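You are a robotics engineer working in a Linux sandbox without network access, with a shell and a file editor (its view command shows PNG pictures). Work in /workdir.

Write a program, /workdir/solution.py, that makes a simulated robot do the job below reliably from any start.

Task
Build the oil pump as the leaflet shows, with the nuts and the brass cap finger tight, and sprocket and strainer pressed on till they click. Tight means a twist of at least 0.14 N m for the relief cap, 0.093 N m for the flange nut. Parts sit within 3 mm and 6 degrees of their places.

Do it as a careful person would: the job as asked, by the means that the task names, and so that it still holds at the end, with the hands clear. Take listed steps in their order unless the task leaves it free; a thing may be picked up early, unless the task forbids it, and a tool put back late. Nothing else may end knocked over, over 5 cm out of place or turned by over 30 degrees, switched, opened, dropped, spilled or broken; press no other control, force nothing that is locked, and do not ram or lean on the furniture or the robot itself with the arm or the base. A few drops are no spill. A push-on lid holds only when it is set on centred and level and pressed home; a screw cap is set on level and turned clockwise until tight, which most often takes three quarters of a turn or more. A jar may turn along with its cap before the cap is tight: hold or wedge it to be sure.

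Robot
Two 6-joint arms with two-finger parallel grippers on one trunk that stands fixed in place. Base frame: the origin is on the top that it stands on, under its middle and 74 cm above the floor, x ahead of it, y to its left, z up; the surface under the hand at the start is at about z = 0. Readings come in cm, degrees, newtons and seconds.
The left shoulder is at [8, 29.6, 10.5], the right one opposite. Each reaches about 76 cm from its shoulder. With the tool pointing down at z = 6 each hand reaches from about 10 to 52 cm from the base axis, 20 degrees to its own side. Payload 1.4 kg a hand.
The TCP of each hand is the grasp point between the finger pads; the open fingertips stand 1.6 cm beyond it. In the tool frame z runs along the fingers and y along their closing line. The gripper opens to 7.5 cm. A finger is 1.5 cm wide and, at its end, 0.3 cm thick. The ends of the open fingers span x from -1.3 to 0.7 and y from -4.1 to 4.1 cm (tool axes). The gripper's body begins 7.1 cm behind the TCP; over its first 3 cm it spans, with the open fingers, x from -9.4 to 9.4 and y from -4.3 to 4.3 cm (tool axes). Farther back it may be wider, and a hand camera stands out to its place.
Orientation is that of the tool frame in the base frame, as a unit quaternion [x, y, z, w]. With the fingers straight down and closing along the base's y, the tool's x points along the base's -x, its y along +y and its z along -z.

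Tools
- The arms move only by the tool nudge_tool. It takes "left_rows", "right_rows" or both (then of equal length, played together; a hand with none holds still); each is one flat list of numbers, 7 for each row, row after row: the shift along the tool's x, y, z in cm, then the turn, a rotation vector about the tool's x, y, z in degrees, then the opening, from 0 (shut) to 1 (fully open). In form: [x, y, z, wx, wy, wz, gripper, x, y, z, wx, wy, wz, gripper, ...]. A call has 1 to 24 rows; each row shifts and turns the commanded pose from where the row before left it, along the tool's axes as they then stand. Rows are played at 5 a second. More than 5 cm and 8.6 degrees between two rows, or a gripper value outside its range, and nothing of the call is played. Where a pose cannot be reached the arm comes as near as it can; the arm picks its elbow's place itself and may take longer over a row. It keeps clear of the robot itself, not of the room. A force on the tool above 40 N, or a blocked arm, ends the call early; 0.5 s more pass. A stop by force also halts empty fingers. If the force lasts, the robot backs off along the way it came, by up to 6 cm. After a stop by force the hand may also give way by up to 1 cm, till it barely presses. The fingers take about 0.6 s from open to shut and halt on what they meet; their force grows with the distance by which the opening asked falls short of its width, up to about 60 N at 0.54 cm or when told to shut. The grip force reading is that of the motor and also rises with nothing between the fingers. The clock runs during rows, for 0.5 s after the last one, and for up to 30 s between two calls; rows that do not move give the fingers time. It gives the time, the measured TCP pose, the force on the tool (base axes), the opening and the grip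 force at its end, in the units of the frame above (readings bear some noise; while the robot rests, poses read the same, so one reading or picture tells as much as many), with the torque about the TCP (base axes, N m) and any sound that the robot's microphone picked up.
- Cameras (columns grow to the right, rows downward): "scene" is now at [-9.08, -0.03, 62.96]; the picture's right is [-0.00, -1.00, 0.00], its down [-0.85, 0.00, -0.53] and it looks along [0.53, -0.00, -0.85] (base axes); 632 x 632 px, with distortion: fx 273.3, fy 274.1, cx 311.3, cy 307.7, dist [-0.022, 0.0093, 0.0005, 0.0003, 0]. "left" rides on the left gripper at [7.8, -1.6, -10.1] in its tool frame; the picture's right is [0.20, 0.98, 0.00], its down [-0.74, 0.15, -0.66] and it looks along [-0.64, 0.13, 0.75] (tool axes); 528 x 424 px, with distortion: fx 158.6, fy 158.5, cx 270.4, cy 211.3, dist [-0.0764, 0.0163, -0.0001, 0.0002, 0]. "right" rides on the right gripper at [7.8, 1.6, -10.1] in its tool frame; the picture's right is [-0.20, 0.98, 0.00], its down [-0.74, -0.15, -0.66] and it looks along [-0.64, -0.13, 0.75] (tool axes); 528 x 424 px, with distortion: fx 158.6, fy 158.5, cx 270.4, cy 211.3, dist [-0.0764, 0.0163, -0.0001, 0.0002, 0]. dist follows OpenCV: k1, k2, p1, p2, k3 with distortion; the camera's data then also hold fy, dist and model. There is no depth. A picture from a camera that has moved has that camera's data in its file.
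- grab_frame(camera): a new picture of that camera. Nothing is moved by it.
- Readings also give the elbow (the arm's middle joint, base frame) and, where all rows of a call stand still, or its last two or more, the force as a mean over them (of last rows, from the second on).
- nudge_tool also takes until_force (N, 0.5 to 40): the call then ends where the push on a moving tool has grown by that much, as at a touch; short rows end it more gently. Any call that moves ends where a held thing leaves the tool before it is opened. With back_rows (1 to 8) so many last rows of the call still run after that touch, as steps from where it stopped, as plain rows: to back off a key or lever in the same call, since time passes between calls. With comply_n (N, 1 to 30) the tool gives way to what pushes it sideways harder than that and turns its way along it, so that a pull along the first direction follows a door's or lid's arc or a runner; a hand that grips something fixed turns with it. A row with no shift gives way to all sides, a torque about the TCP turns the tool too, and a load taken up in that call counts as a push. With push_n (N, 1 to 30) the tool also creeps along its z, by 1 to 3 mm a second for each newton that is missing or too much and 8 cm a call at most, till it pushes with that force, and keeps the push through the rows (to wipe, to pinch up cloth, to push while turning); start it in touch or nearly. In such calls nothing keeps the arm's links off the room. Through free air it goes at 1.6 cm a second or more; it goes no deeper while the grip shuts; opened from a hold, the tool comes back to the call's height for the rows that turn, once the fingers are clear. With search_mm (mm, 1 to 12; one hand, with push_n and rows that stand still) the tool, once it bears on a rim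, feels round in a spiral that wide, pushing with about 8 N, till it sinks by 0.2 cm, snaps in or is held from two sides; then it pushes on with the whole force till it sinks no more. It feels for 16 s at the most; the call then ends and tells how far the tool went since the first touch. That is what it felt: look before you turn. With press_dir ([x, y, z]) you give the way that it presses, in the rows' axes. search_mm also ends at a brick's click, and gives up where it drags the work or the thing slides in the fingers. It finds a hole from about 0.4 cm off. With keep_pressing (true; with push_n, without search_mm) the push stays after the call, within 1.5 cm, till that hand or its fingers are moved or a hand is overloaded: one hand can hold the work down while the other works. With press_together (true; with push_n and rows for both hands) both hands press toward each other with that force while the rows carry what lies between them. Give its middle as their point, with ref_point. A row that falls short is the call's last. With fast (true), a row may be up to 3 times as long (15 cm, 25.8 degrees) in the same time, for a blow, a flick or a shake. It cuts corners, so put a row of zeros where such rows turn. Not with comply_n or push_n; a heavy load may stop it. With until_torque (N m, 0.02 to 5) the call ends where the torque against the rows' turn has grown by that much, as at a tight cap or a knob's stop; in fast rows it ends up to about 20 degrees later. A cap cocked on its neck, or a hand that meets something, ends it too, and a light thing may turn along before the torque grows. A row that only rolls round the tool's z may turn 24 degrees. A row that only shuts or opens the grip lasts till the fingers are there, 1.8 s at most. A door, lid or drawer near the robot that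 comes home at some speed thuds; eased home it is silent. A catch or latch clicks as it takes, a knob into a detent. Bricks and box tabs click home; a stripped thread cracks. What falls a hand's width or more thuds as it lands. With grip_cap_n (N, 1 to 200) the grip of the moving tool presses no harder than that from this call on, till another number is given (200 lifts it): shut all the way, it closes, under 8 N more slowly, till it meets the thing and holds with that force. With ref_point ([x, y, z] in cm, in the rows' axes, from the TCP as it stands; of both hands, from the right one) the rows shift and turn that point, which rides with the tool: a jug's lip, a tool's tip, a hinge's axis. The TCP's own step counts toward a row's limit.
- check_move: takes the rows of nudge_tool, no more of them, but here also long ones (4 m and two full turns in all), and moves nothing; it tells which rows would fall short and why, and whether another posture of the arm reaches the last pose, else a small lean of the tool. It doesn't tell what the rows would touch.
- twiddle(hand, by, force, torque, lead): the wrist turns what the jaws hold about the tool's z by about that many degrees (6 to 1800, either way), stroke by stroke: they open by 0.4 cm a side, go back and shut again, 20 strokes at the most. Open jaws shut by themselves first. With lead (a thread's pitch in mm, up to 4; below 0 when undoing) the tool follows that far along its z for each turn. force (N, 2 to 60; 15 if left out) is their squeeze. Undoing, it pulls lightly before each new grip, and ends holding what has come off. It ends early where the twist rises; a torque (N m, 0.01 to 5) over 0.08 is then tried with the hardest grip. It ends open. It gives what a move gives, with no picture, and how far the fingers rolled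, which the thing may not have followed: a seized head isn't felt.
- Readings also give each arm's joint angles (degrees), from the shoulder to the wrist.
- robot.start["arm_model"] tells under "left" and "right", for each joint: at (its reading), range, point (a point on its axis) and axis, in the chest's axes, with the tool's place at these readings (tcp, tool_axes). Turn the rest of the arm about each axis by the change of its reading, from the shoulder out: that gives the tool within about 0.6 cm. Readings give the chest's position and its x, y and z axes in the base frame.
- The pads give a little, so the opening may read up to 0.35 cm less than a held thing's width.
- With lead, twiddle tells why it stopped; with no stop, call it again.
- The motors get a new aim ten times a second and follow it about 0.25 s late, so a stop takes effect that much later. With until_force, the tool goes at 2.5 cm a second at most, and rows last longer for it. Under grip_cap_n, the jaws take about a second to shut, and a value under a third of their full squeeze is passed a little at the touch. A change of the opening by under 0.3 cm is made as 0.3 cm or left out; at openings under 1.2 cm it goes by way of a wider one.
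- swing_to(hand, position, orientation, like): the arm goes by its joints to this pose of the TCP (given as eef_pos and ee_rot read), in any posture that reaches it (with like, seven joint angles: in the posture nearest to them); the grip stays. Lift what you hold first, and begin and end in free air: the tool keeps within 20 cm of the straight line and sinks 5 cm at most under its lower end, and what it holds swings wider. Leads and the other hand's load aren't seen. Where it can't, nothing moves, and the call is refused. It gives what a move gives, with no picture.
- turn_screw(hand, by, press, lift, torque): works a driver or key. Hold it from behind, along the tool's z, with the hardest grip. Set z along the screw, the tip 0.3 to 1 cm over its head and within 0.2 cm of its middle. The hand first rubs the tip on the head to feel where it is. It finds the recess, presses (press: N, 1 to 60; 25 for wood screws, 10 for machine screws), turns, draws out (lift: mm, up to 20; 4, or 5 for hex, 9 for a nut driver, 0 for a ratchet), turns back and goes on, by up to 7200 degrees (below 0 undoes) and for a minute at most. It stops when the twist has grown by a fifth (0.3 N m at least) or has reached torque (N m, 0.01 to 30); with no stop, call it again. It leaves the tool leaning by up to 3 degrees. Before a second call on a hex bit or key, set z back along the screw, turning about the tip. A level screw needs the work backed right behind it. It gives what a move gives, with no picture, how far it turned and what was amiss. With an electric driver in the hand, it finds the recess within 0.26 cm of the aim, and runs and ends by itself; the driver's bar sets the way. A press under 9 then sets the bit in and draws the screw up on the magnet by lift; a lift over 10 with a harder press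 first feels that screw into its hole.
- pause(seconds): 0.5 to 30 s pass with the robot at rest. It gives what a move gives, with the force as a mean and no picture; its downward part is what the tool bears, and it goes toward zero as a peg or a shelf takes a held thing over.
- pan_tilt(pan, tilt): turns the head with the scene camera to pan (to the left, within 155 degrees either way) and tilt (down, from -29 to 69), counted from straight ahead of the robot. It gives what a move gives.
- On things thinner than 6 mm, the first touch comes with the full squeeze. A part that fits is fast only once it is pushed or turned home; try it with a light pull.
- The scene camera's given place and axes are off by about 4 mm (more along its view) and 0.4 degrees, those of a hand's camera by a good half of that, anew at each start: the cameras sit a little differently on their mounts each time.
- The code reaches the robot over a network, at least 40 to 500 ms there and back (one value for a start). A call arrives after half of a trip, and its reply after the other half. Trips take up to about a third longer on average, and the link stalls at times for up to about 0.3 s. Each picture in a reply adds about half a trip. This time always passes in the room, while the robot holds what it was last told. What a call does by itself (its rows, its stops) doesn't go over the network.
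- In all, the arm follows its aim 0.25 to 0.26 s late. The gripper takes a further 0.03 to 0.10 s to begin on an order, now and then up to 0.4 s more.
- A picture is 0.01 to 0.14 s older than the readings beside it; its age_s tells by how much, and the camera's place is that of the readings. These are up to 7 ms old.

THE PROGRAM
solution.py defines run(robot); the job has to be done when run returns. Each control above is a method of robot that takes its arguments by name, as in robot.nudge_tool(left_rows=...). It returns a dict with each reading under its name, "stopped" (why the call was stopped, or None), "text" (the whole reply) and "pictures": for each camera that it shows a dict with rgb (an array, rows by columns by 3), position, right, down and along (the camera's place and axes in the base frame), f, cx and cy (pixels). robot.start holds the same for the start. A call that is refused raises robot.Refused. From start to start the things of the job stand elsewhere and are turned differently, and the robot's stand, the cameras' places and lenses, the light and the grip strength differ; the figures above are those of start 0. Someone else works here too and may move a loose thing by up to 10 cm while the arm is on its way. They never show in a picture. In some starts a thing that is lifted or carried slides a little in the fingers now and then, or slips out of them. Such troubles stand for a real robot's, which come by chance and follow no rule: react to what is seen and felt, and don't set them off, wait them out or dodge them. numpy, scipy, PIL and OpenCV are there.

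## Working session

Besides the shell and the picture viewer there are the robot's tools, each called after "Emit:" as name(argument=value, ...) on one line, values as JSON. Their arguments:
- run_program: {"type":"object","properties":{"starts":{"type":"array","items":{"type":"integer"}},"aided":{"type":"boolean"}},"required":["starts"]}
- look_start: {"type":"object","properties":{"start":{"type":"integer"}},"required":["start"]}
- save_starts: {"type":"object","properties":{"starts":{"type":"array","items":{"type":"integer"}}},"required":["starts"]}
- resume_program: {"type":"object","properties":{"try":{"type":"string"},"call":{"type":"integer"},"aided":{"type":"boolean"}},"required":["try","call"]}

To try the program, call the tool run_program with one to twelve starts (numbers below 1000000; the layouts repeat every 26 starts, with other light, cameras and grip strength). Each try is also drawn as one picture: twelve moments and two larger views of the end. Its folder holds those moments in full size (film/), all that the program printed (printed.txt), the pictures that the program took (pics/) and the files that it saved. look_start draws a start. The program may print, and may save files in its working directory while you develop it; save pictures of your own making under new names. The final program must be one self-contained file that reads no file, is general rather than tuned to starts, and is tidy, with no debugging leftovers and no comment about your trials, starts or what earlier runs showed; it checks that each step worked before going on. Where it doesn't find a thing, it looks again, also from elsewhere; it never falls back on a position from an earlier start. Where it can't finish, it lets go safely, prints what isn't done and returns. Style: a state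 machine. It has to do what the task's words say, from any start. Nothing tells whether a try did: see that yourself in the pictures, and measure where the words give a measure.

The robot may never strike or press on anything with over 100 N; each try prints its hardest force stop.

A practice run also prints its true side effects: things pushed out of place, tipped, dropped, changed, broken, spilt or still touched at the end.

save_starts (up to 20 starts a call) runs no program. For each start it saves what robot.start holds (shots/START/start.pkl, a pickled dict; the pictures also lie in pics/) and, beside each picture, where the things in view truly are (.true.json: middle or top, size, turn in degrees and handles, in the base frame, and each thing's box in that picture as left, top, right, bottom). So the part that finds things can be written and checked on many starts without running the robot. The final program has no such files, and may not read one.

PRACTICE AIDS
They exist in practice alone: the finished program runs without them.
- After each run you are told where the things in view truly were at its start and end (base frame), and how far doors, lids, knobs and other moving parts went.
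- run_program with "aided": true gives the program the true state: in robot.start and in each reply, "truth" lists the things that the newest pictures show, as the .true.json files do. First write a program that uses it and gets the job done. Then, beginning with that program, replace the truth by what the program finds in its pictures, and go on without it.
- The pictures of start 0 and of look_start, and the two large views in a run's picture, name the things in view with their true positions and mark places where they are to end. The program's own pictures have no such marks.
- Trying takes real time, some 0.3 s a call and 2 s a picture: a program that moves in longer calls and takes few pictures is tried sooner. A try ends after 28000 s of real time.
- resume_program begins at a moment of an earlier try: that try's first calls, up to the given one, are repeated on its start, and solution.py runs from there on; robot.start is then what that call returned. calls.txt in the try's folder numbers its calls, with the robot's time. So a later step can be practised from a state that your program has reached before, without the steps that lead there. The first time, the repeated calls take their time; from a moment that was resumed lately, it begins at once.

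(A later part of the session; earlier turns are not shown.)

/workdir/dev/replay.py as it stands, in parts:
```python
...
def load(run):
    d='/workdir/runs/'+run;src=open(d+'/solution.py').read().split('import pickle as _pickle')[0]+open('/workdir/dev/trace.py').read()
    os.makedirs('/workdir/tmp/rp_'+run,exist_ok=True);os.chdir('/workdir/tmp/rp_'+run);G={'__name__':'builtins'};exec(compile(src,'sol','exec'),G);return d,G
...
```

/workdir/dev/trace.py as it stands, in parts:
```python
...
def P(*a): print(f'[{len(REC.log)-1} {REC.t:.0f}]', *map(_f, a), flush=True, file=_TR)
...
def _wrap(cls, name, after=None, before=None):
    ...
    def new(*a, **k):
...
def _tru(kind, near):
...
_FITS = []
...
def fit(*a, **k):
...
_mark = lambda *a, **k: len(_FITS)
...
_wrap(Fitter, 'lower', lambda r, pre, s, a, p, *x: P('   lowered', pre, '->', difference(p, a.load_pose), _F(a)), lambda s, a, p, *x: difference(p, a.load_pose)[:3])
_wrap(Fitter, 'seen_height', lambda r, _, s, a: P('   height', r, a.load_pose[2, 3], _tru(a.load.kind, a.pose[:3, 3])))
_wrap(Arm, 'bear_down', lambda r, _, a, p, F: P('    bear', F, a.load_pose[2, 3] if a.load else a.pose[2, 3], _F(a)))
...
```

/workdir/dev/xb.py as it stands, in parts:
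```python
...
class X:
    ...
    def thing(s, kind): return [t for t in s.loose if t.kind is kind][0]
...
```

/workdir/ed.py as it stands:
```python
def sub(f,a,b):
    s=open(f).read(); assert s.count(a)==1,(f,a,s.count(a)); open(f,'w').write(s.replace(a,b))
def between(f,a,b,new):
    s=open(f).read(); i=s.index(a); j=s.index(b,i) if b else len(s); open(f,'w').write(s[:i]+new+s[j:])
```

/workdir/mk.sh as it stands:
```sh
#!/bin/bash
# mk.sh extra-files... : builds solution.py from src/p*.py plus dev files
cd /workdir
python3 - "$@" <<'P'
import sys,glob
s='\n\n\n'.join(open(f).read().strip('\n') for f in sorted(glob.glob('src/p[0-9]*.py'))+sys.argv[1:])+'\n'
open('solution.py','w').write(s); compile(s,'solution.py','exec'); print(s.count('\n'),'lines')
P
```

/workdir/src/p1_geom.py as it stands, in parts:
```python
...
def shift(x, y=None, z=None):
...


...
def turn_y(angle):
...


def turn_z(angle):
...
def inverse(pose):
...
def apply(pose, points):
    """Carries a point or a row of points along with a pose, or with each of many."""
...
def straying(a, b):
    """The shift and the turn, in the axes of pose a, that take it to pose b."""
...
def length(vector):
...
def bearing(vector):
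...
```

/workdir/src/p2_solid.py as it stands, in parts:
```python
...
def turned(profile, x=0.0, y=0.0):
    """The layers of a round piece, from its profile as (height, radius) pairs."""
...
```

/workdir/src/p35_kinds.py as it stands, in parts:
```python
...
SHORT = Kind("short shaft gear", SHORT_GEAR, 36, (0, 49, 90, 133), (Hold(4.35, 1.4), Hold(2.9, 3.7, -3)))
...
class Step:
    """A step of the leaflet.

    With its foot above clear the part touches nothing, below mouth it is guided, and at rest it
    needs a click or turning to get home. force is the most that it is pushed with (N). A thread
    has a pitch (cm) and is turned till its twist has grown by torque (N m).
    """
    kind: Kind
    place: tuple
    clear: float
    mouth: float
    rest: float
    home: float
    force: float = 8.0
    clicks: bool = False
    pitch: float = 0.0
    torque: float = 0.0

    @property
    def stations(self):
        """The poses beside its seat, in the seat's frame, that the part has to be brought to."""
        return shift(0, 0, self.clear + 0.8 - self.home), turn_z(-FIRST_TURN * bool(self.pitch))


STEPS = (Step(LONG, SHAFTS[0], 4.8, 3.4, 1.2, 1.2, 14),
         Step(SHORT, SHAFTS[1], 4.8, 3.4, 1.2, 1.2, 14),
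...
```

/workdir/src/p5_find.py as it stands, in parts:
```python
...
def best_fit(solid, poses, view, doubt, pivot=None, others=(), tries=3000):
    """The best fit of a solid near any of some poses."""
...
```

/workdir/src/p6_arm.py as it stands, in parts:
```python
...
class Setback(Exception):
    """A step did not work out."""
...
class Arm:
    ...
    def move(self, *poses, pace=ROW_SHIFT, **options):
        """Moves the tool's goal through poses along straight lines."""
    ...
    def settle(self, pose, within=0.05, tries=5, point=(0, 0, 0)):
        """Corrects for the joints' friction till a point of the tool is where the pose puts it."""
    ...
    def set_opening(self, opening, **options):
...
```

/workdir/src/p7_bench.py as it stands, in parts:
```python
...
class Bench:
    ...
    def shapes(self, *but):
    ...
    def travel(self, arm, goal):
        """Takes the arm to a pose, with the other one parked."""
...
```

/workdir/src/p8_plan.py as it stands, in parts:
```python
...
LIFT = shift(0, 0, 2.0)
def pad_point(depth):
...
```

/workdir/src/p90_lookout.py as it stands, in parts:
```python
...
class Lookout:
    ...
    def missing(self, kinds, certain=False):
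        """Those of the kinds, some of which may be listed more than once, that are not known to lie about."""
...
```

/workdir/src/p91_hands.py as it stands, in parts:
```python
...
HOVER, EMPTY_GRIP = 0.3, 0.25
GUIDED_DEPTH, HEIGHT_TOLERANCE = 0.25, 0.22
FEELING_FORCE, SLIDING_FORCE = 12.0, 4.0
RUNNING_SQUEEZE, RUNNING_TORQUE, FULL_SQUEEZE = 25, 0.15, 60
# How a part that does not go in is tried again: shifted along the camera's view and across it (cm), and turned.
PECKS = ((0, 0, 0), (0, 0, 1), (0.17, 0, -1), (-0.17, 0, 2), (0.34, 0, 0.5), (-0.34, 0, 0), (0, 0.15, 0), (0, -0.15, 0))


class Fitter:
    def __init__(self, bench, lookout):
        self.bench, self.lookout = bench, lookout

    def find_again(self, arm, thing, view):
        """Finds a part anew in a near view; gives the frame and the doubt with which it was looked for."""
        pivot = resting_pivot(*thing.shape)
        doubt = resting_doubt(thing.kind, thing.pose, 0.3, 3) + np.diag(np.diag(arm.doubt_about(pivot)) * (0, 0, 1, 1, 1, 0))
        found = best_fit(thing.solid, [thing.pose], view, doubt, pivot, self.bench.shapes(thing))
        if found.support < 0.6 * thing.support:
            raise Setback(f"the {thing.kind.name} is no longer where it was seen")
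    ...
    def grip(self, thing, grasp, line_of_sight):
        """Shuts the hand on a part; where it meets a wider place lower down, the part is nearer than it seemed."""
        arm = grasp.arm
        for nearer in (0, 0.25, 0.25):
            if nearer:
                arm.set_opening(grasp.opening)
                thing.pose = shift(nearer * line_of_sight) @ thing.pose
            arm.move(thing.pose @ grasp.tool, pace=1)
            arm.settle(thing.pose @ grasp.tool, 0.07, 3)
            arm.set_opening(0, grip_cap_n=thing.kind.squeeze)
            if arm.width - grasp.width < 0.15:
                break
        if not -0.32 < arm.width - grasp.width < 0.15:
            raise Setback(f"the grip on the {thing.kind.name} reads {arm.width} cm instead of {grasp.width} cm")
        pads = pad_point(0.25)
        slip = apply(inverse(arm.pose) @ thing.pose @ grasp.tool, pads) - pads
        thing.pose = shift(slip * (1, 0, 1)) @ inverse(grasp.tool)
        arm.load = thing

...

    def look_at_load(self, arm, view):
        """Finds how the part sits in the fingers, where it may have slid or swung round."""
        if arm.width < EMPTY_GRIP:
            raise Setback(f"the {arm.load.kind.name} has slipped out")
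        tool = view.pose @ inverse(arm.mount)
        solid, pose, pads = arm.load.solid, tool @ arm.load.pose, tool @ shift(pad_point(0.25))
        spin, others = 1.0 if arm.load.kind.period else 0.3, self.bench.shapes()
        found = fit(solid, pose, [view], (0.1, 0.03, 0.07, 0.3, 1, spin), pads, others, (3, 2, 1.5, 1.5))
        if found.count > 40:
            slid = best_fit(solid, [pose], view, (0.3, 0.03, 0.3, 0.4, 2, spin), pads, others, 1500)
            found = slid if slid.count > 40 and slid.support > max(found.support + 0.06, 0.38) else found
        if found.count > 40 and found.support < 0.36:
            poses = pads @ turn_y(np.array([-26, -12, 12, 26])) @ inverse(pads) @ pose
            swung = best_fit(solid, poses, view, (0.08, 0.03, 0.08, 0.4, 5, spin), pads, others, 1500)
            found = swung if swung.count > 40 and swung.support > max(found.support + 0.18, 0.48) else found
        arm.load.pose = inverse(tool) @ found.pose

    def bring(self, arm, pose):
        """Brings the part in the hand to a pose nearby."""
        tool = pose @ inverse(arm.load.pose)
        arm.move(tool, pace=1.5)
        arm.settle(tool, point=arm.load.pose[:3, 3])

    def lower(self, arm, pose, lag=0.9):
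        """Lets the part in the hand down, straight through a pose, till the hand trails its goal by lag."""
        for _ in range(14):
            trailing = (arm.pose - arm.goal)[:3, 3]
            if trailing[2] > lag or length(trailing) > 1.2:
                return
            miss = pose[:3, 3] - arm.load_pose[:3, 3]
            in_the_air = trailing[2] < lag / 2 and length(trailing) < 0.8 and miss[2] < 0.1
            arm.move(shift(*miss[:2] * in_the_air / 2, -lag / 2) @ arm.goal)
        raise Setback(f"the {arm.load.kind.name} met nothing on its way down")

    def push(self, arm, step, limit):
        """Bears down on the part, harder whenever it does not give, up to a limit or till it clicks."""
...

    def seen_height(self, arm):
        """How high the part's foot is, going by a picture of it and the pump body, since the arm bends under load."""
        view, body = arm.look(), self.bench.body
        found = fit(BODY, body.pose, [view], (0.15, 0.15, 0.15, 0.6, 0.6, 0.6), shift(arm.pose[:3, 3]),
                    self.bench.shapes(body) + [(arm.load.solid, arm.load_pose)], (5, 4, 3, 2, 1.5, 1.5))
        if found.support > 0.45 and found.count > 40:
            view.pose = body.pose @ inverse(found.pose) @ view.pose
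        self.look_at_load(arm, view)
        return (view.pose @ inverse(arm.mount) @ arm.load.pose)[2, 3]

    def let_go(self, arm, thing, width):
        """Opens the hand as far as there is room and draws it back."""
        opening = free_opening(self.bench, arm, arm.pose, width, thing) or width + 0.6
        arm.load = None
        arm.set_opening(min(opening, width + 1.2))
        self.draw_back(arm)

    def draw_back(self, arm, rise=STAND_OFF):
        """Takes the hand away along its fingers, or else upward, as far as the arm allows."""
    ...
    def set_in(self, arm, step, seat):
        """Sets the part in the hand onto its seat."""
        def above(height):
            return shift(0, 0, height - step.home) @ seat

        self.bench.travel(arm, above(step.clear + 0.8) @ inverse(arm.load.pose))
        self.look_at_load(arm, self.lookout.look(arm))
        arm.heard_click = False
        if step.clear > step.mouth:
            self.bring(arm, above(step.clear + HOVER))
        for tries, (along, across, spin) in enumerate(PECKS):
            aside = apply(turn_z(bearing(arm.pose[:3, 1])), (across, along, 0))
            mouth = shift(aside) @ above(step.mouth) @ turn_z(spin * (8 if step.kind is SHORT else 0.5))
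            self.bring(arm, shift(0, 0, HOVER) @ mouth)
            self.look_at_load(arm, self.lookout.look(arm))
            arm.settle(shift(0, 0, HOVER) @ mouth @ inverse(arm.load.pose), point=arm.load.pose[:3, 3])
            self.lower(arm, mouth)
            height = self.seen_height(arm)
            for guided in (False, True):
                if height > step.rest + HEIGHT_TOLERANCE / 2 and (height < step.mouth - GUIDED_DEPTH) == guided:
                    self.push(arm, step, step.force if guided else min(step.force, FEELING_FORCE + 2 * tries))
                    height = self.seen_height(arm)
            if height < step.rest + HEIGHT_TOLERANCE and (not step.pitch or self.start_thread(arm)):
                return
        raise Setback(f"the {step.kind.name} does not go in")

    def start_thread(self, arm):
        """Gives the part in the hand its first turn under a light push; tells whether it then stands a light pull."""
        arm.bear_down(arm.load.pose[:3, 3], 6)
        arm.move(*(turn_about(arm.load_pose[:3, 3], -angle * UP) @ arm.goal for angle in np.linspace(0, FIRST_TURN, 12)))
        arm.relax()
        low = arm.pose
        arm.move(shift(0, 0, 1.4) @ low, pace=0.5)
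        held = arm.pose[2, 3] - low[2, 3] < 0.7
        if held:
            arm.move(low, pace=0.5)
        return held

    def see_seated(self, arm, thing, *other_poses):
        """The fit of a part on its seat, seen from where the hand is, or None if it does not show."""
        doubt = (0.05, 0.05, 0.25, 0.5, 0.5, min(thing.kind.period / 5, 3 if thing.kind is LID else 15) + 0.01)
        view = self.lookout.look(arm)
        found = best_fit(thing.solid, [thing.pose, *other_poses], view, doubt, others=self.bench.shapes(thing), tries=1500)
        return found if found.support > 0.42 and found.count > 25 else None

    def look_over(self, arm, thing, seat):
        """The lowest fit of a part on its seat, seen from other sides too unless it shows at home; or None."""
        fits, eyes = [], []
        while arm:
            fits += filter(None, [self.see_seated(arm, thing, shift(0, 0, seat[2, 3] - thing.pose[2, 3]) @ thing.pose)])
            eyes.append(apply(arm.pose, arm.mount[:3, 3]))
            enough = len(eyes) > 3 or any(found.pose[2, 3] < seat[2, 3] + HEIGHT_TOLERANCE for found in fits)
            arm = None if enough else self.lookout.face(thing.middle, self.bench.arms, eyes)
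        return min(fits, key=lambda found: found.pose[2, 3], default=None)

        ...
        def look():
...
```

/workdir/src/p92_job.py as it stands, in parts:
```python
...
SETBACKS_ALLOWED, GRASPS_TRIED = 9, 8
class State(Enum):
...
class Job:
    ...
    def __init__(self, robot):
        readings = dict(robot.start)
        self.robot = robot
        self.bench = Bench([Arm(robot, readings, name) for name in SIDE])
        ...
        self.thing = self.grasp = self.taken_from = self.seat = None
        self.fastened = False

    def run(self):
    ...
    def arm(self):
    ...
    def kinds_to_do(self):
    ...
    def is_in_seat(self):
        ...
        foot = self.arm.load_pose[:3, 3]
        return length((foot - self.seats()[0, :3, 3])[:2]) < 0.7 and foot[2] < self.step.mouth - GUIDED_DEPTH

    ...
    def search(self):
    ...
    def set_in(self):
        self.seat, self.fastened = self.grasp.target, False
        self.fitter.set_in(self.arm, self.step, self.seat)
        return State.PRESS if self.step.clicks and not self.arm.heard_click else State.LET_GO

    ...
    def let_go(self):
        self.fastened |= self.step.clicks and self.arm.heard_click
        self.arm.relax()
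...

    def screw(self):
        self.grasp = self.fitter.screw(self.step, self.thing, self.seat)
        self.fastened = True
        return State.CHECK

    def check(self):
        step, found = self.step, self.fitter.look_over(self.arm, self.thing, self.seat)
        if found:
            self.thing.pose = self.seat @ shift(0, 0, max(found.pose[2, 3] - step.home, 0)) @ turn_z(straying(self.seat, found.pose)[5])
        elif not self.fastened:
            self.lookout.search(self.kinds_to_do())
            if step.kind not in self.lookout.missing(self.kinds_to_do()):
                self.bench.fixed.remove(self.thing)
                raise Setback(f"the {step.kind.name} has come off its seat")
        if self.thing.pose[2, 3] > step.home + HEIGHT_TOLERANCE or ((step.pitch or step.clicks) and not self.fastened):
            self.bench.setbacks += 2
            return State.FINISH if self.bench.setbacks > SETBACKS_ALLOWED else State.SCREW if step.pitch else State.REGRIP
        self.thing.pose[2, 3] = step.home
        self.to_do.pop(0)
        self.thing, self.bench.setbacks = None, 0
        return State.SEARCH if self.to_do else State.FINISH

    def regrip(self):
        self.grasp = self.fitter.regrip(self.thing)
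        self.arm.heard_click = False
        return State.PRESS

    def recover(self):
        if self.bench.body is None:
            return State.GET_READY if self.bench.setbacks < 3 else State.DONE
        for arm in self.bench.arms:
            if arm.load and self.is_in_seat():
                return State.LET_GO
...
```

View /workdir/tmp/v.png

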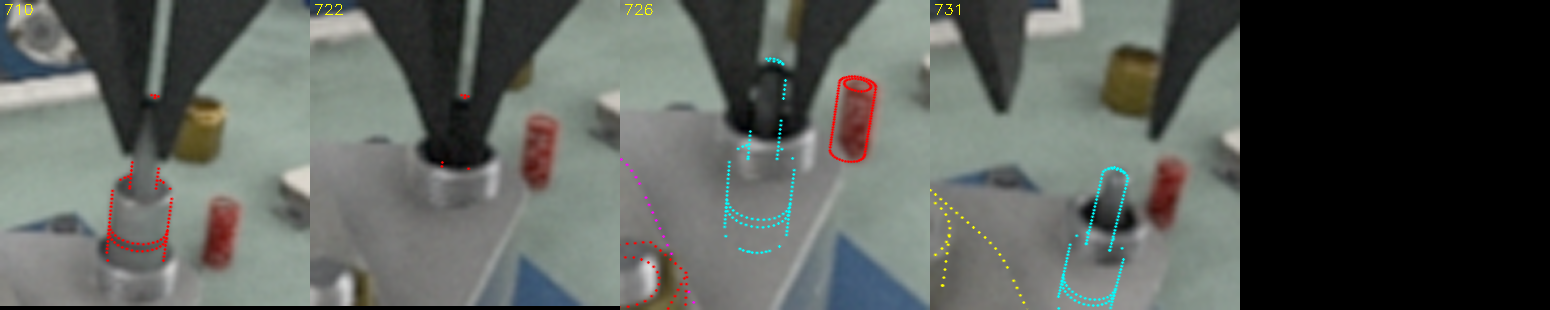

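```bash
cd /workdir && python3 - <<'E'
from ed import *
f='src/p91_hands.py'
between(f,"# How a part that does not go in","\n\nclass Fitter",'''# How a part that does not go in is tried again: shifted along the camera's view and across it (cm), and turned.
PECKS = ((0, 0, 0), (0, 0, 1), (0.17, 0, -1), (-0.17, 0, 2),
         (0, 0, 0), (0.34, 0, 0.5), (-0.34, 0, 0), (0, 0.15, 0), (0, -0.15, 0))
PADS = shift(pad_point(0.25))
''')
sub(f,'''        pads = pad_point(0.25)
        slip = apply(inverse(arm.pose) @ thing.pose @ grasp.tool, pads) - pads
''','''        slip = (inverse(arm.pose) @ thing.pose @ grasp.tool @ PADS - PADS)[:3, 3]
''')
between(f,"    def look_at_load(","    def bring(",'''    def fit_load(self, arm, view, pose, doubt=None):
        """The fit, in the tool frame, of the part in the hand: close to a pose there, or within a wider doubt of it."""
        if arm.width < EMPTY_GRIP:
            raise Setback(f"the {arm.load.kind.name} has slipped out")
        tool = view.pose @ inverse(arm.mount)
        solid, spin, others = arm.load.solid, 1.0 if arm.load.kind.period else 0.3, self.bench.shapes()
        if doubt:
            found = best_fit(solid, [tool @ pose], view, (*doubt, spin), tool @ PADS, others, 1500)
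        else:
            found = fit(solid, tool @ pose, [view], (*HELD_FAST, spin), tool @ PADS, others, (3, 2, 1.5, 1.5))
        found.pose = inverse(tool) @ found.pose
        return found

    def look_at_load(self, arm, view):
        """Finds how the part sits in the fingers; tells whether the view leaves no doubt about that."""
        kept, slid = (self.fit_load(arm, view, arm.load.pose, doubt) for doubt in (None, SLID))
        gain = (slid.support - kept.support) * (min(kept.count, slid.count) > 40)
        arm.load.pose = slid.pose if gain > 0.08 and slid.support > 0.55 else kept.pose
        return kept.count <= 40 or (gain < 0.05 and kept.support > 0.45)

    def find_load(self, arm):
        """Looks at the part in the hand and, where it may have slid or swung, again before another background."""
        pose, views = arm.load.pose, [self.lookout.look(arm)]
        if self.look_at_load(arm, views[0]):
            return
        arm.move(LIFT @ arm.goal @ shift(0, 1, 0), pace=1.5)
        views.append(self.lookout.look(arm))
        guesses_ = [(0.0, pose)] + [(0.04, self.fit_load(arm, view, pose, SLID).pose) for view in views]
        guesses_ += [(0.14, self.fit_load(arm, views[1], PADS @ turn_y(swing) @ inverse(PADS) @ pose, SWUNG).pose)
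                     for swing in (-26, -12, 12, 26)]
        options = []
        for handicap, guess in guesses_:
            first, second = (self.fit_load(arm, view, guess) for view in views)
            if not handicap or second.count > 40:
                options.append((math.sqrt(first.support * second.support) - handicap, second.pose))
        arm.load.pose = max(options, key=lambda option: option[0])[1]

''')
sub(f,"PADS = shift(pad_point(0.25))\n",'''PADS = shift(pad_point(0.25))
# How far a part may have moved between the pads: along the tool's axes (cm), and about its x and y (degrees).
HELD_FAST, SLID, SWUNG = (0.1, 0.03, 0.07, 0.3, 1), (0.3, 0.03, 0.3, 0.4, 2), (0.08, 0.03, 0.08, 0.4, 5)
''')
sub(f,"if trailing[2] > lag or length(trailing) > 1.2:","if trailing[2] > lag or (trailing[2] > 0 and length(trailing) > 1.2):")
sub(f,'''    def seen_height(self, arm):
        """How high the part's foot is, going''','''    def seen_foot(self, arm):
        """Where the part's foot is, going''')
sub(f,"@ arm.load.pose)[2, 3]\n","@ arm.load.pose)[:3, 3]\n")
sub(f,'''        arm.set_opening(min(opening, width + 1.2))
''','''        arm.set_opening(min(opening, width + 1.2))
        if arm.width < arm.opening - 0.4:
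            arm.set_opening(arm.width - 0.12)
''')
sub(f,"Opens the hand as far as there is room and draws it back.","Opens the hand as far as there is room, without leaving it wedged, and draws it back.")
between(f,"        self.bench.travel(arm, above(step.clear + 0.8)","            aside = ",'''        arm.heard_click = False
        for tries, (along, across, spin) in enumerate(PECKS):
            if not (along or across or spin):
                (self.bench.travel if tries == 0 else Arm.move)(arm, above(step.clear + 0.8) @ inverse(arm.load.pose))
                self.find_load(arm)
                if step.clear > step.mouth:
                    self.bring(arm, above(step.clear + HOVER))
''')
between(f,"            height = self.seen_height(arm)\n            for guided","        raise Setback(f\"the {step.kind.name} does not go in",'''            foot = self.seen_foot(arm)
            for guided in (False, True):
                if foot[2] > step.rest + HEIGHT_TOLERANCE / 2 and (foot[2] < step.mouth - GUIDED_DEPTH) == guided:
                    self.push(arm, step, step.force if guided else min(step.force, FEELING_FORCE + 2 * tries))
                    foot = self.seen_foot(arm)
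            deep_enough = max(step.rest + HEIGHT_TOLERANCE, min(step.mouth - GUIDED_DEPTH, step.rest + 0.6))
            if foot[2] < deep_enough and length((foot - seat[:3, 3])[:2]) < ON_AXIS and (not step.pitch or self.start_thread(arm)):
                return
''')
sub(f,"GUIDED_DEPTH, HEIGHT_TOLERANCE = 0.25, 0.22","GUIDED_DEPTH, HEIGHT_TOLERANCE, ON_AXIS = 0.25, 0.22, 0.7")
sub(f,"        return found if found.support > 0.42 and found.count > 25 else None","        return found if found.support > 0.42 and found.count > 25 else None")
sub(f,'''            fits += filter(None, [self.see_seated(arm, thing, shift(0, 0, seat[2, 3] - thing.pose[2, 3]) @ thing.pose)])
''','''            found = self.see_seated(arm, thing, shift(0, 0, seat[2, 3] - thing.pose[2, 3]) @ thing.pose)
            if found and found.pose[2, 3] > seat[2, 3] - 0.3:
                fits.append(found)
''')
f='src/p92_job.py'
sub(f,"[:2]) < 0.7 and foot[2]","[:2]) < ON_AXIS and foot[2]")
sub(f,"        self.fastened = False\n","        self.proven = self.felt_for = False\n")
sub(f,"        self.seat, self.fastened = self.grasp.target, False\n","        self.seat, self.proven, self.felt_for = self.grasp.target, False, False\n")
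sub(f,"        self.fastened |= self.step.clicks","        self.proven |= self.step.clicks")
sub(f,'''        self.grasp = self.fitter.screw(self.step, self.thing, self.seat)
        self.fastened = True
''','''        self.felt_for = True
        self.grasp = self.fitter.screw(self.step, self.thing, self.seat)
        self.proven = True
''')
between(f,"    def check(self):","        self.thing.pose[2, 3] = step.home",'''    def check(self):
        """A step is done when its part is down on its seat and has clicked, is tight, or else is seen or felt there."""
        step, found = self.step, self.fitter.look_over(self.arm, self.thing, self.seat)
        if found:
            seen = straying(self.seat, found.pose)
            self.thing.pose = self.seat @ shift(0, 0, max(seen[2], 0)) @ turn_z(seen[5])
            self.proven |= not (step.pitch or step.clicks)
        elif self.felt_for and not self.proven:
            self.lookout.search(self.kinds_to_do())
            if step.kind not in self.lookout.missing(self.kinds_to_do()):
                self.bench.fixed.remove(self.thing)
                raise Setback(f"the {step.kind.name} has come off its seat")
        if self.thing.pose[2, 3] > step.home + HEIGHT_TOLERANCE or not self.proven:
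            self.bench.setbacks += 2
            if self.bench.setbacks > SETBACKS_ALLOWED:
                return State.FINISH
            return State.SCREW if step.pitch else State.REGRIP
''')
sub(f,'''        self.grasp = self.fitter.regrip(self.thing)
        self.arm.heard_click = False
''','''        self.felt_for = True
        self.grasp = self.fitter.regrip(self.thing)
        self.proven |= not self.step.clicks
        self.arm.heard_click = False
''')
f='dev/trace.py'
sub(f,"_wrap(Fitter, 'seen_height', lambda r, _, s, a: P('   height', r,","_wrap(Fitter, 'find_load', lambda r, pre, s, a: len(_FITS)-pre[1]>12 and P('   TWOVIEW', _FITS[-14:], straying(PADS, a.load.pose @ inverse(pre[0]) @ PADS), apply(a.load_pose, a.load.solid.middle), _tru(a.load.kind, a.pose[:3, 3])), lambda s, a: (a.load.pose, _mark()))\n_wrap(Arm, 'is_allowed', lambda r, _, a, *x: r or P('   BARRED', a.name, a.barred[-1].round(), REC.log[-1][2]['text'][20:130]))\n_wrap(Fitter, 'seen_foot', lambda r, _, s, a: P('   height', r[2], length((r-JOB.seat[:3, 3])[:2]),")
E
grep -n "fastened\|seen_height" src/*.py; sed -n '/def set_in/,/def start_thread/p' src/p91_hands.py; cat bad
```

```text
    def set_in(self, arm, step, seat):
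        """Sets the part in the hand onto its seat."""
        def above(height):
            return shift(0, 0, height - step.home) @ seat

        arm.heard_click = False
        for tries, (along, across, spin) in enumerate(PECKS):
            if not (along or across or spin):
                (self.bench.travel if tries == 0 else Arm.move)(arm, above(step.clear + 0.8) @ inverse(arm.load.pose))
                self.find_load(arm)
                if step.clear > step.mouth:
                    self.bring(arm, above(step.clear + HOVER))
            aside = apply(turn_z(bearing(arm.pose[:3, 1])), (across, along, 0))
            mouth = shift(aside) @ above(step.mouth) @ turn_z(spin * (8 if step.kind is SHORT else 0.5))
            self.bring(arm, shift(0, 0, HOVER) @ mouth)
            self.look_at_load(arm, self.lookout.look(arm))
            arm.settle(shift(0, 0, HOVER) @ mouth @ inverse(arm.load.pose), point=arm.load.pose[:3, 3])
            self.lower(arm, mouth)
            foot = self.seen_foot(arm)
            for guided in (False, True):
                if foot[2] > step.rest + HEIGHT_TOLERANCE / 2 and (foot[2] < step.mouth - GUIDED_DEPTH) == guided:
                    self.push(arm, step, step.force if guided else min(step.force, FEELING_FORCE + 2 * tries))
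                    foot = self.seen_foot(arm)
            deep_enough = max(step.rest + HEIGHT_TOLERANCE, min(step.mouth - GUIDED_DEPTH, step.rest + 0.6))
            if foot[2] < deep_enough and length((foot - seat[:3, 3])[:2]) < ON_AXIS and (not step.pitch or self.start_thread(arm)):
                return
        raise Setback(f"the {step.kind.name} does not go in")

    def start_thread(self, arm):
#!/bin/bash
cd /workdir; for d in runs/$1_start*; do r=$(basename $d); echo "-- $r"; W=${W:-170} ./tr $r 0 9000 | grep '!!\|STOP\|SHORT\|REFUSED\|Traceback\|SLIDE\|REGRIP' | grep -v "STOP stopped" | head -${N:-10}; done
```

```bash
cd /workdir && python3 - <<'E'
from ed import *
f='src/p91_hands.py'
between(f,"        arm.heard_click = False\n        for tries","    def start_thread",'''        self.bench.travel(arm, above(step.clear + 0.8) @ inverse(arm.load.pose))
        arm.heard_click, force = False, FEELING_FORCE
        for pecks in PECKS:
            if pecks is not PECKS[0]:
                self.bring(arm, above(step.clear + 0.8))
            self.find_load(arm)
            if step.clear > step.mouth:
                self.bring(arm, above(step.clear + HOVER))
            for along, across, spin in pecks:
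                aside = apply(turn_z(bearing(arm.pose[:3, 1])), (across, along, 0))
                mouth = shift(aside) @ above(step.mouth) @ turn_z(spin * (8 if step.kind is SHORT else 0.5))
                foot = self.peck(arm, step, mouth, min(force, step.force))
                is_in = foot[2] < step.deep and length((foot - seat[:3, 3])[:2]) < ON_AXIS
                if is_in and (not step.pitch or self.start_thread(arm)):
                    return
                force += 2
        raise Setback(f"the {step.kind.name} does not go in")

    def peck(self, arm, step, mouth, force):
        """Lowers the part through a pose and pushes: with a force, and once it is guided, harder. Gives its foot."""
        self.bring(arm, shift(0, 0, HOVER) @ mouth)
        self.look_at_load(arm, self.lookout.look(arm))
        arm.settle(shift(0, 0, HOVER) @ mouth @ inverse(arm.load.pose), point=arm.load.pose[:3, 3])
        self.lower(arm, mouth)
        foot = self.seen_foot(arm)
        for guided in (False, True):
            if foot[2] > step.rest + HEIGHT_TOLERANCE / 2 and (foot[2] < step.mouth - GUIDED_DEPTH) == guided:
                self.push(arm, step, step.force if guided else force)
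                foot = self.seen_foot(arm)
        return foot

''')
between(f,"# How a part that does not go in","PADS =",'''# Two rounds of tries to get a part in: shifted along the camera's view and across it (cm), and turned.
PECKS = (((0, 0, 0), (0, 0, 1), (0.17, 0, -1), (-0.17, 0, 2)),
         ((0, 0, 0), (0.34, 0, 0.5), (-0.34, 0, 0), (0, 0.15, 0), (0, -0.15, 0)))
''')
sub('src/p35_kinds.py','''    @property
    def stations(self):''','''    @property
    def deep(self):
        """With its foot below this, the part may be let go of."""
        return self.rest + np.clip(self.mouth - self.rest - 0.25, 0.22, 0.6)

    @property
    def stations(self):''')
E
sed -i 's/REGRIP/REGRIP\\|BARRED/' bad; ./mk.sh dev/trace.py; time python3 dev/fake.py 1 0
```

```text
2551 lines
0/1 B[38. -5.] n11 44s 391s: cover [38. 17.] tilt 0 l m2.9 L0 RELAY0 | piston [ 70. -11.] tilt 0 r m1.5 L52 RELAY0
1/1 B[48. 15.] n11 49s 335s: strainer [60. 10.] tilt 76 l m-3.0 L105 RELAY76
2/1 B[42.  7.] n11 41s 358s: strainer [56. 43.] tilt 76 l m2.2 L22 RELAY76
3/1 B[34. -1.] n11 41s 380s: nut [  3. -17.] tilt 0 r m-2.9 L15 RELAY0
4/1 B[38. 34.] n11 37s 332s: right body views [23, 20, 30]
5/1 B[39.  5.] n11 34s 332s: screw span 120 lean 15
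6/1 B[40. -5.] n11 31s 352s: strainer [52. -2.] tilt 76 l m-3.2 L82 RELAY76
7/1 B[ 39. -15.] n11 30s 360s: cover [51. 28.] tilt 0 l m3.2 L8 RELAY0
8/1 B[39.  5.] n11 31s 355s: strainer [41. 42.] tilt 76 l m1.9 L22 RELAY76
9/1 B[39. -6.] n11 27s 329s: 
10/1 B[39. -5.] n11 39s 348s: shaft [36. 22.] tilt 90 r m-2.7 L60 RELAY0
11/1 B[25. 41.] n11 35s 336s: right body views [40, 30, 40] | strainer [ 6. 76.] tilt 76 l m-3.1 L45 
12/1 B[38.  5.] n11 34s 359s: strainer [21. -1.] tilt 76 l m0.8 L30 RELAY76
13/1 B[29. 40.] n11 46s 411s: right body views [30, 40, 30] | shaft [15. 38.] tilt 0 l m-1.4 L8 RELAY0 | nut [18. 29.] tilt 0 r m-5.4 L30 RELAY0
14/1 B[34. 35.] n11 33s 376s: right body views [23, 30, 30] | strainer [14. 21.] tilt 76 r m-7.5 L98 RELAY76
15/1 B[38. 35.] n11 31s 334s: right body views [23, 23, 30]
16/1 B[39. -6.] n11 28s 331s: 
17/1 B[38.  5.] n11 37s 355s: cover [19.  9.] tilt 0 l m1.8 L0 RELAY0
18/1 B[39. 39.] n11 73s 396s: right body views [30, 30, 30] | shaft [36. 60.] tilt 90 l m-3.9 L45 RELAY0 | cover [53. 58.] tilt 0 l m-0.4 L38 RELAY0 | !INSPECT: there is no flange nut  [41. 19.] tilt 0 room -0.1 | piston [17. 28.] tilt 0 r m1.4 L52 RELAY0 | strainer [26. 39.] tilt 76 l m-0.7 L68 RELAY76
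19/1 B[40. 41.] n11 46s 396s: right body views [30, 40, 30] | SLIDE drive sprocket [59. 73.] by [-5. -5.] q[-34.  63.  51.  19.  95. -87.] | sprocket [54. 68.] tilt 0 l m0.4 L45 RELAY0 | strainer [26. 56.] tilt 76 l m-0.2 L45 RELAY76
20/1 B[39.  5.] n11 38s 331s: 
21/1 B[35. 35.] n11 38s 352s: right body views [23, 20, 30]
22/1 B[41. 15.] n11 42s 351s: strainer [60. 12.] tilt 76 l m-4.2 L120 RELAY76
23/1 B[ 38. -15.] n11 44s 392s: cover [27. 32.] tilt 0 l m2.6 L0 RELAY0 | strainer [ 24. -22.] tilt 76 l m-2.0 L67 RELAY76
24/1 B[ 45. -11.] n11 41s 370s: nut [ 65. -33.] tilt 0 r m0.3 L38 RELAY0 | screw span 125 lean 22 | nut [ 67. -40.] tilt 0 r m1.0 L45 RELAY0 | piston [ 67. -19.] tilt 0 r m2.4 L45 RELAY0 | screw span 115 lean 15
25/1 B[38.  5.] n11 48s 425s: SLIDE pump cover [72.  8.] by [-7.  0.] q[17. 60. 51. 24. 86. 87.] | cover [66.  8.] tilt 0 l m0.4 L45 RELAY0 | nut [  1. -13.] tilt 0 r m-5.7 L30  | strainer [46. -3.] tilt 84 l m-2.5 L98 RELAY76
real	8m39.038s
user	14m4.546s
sys	0m0.764s
```

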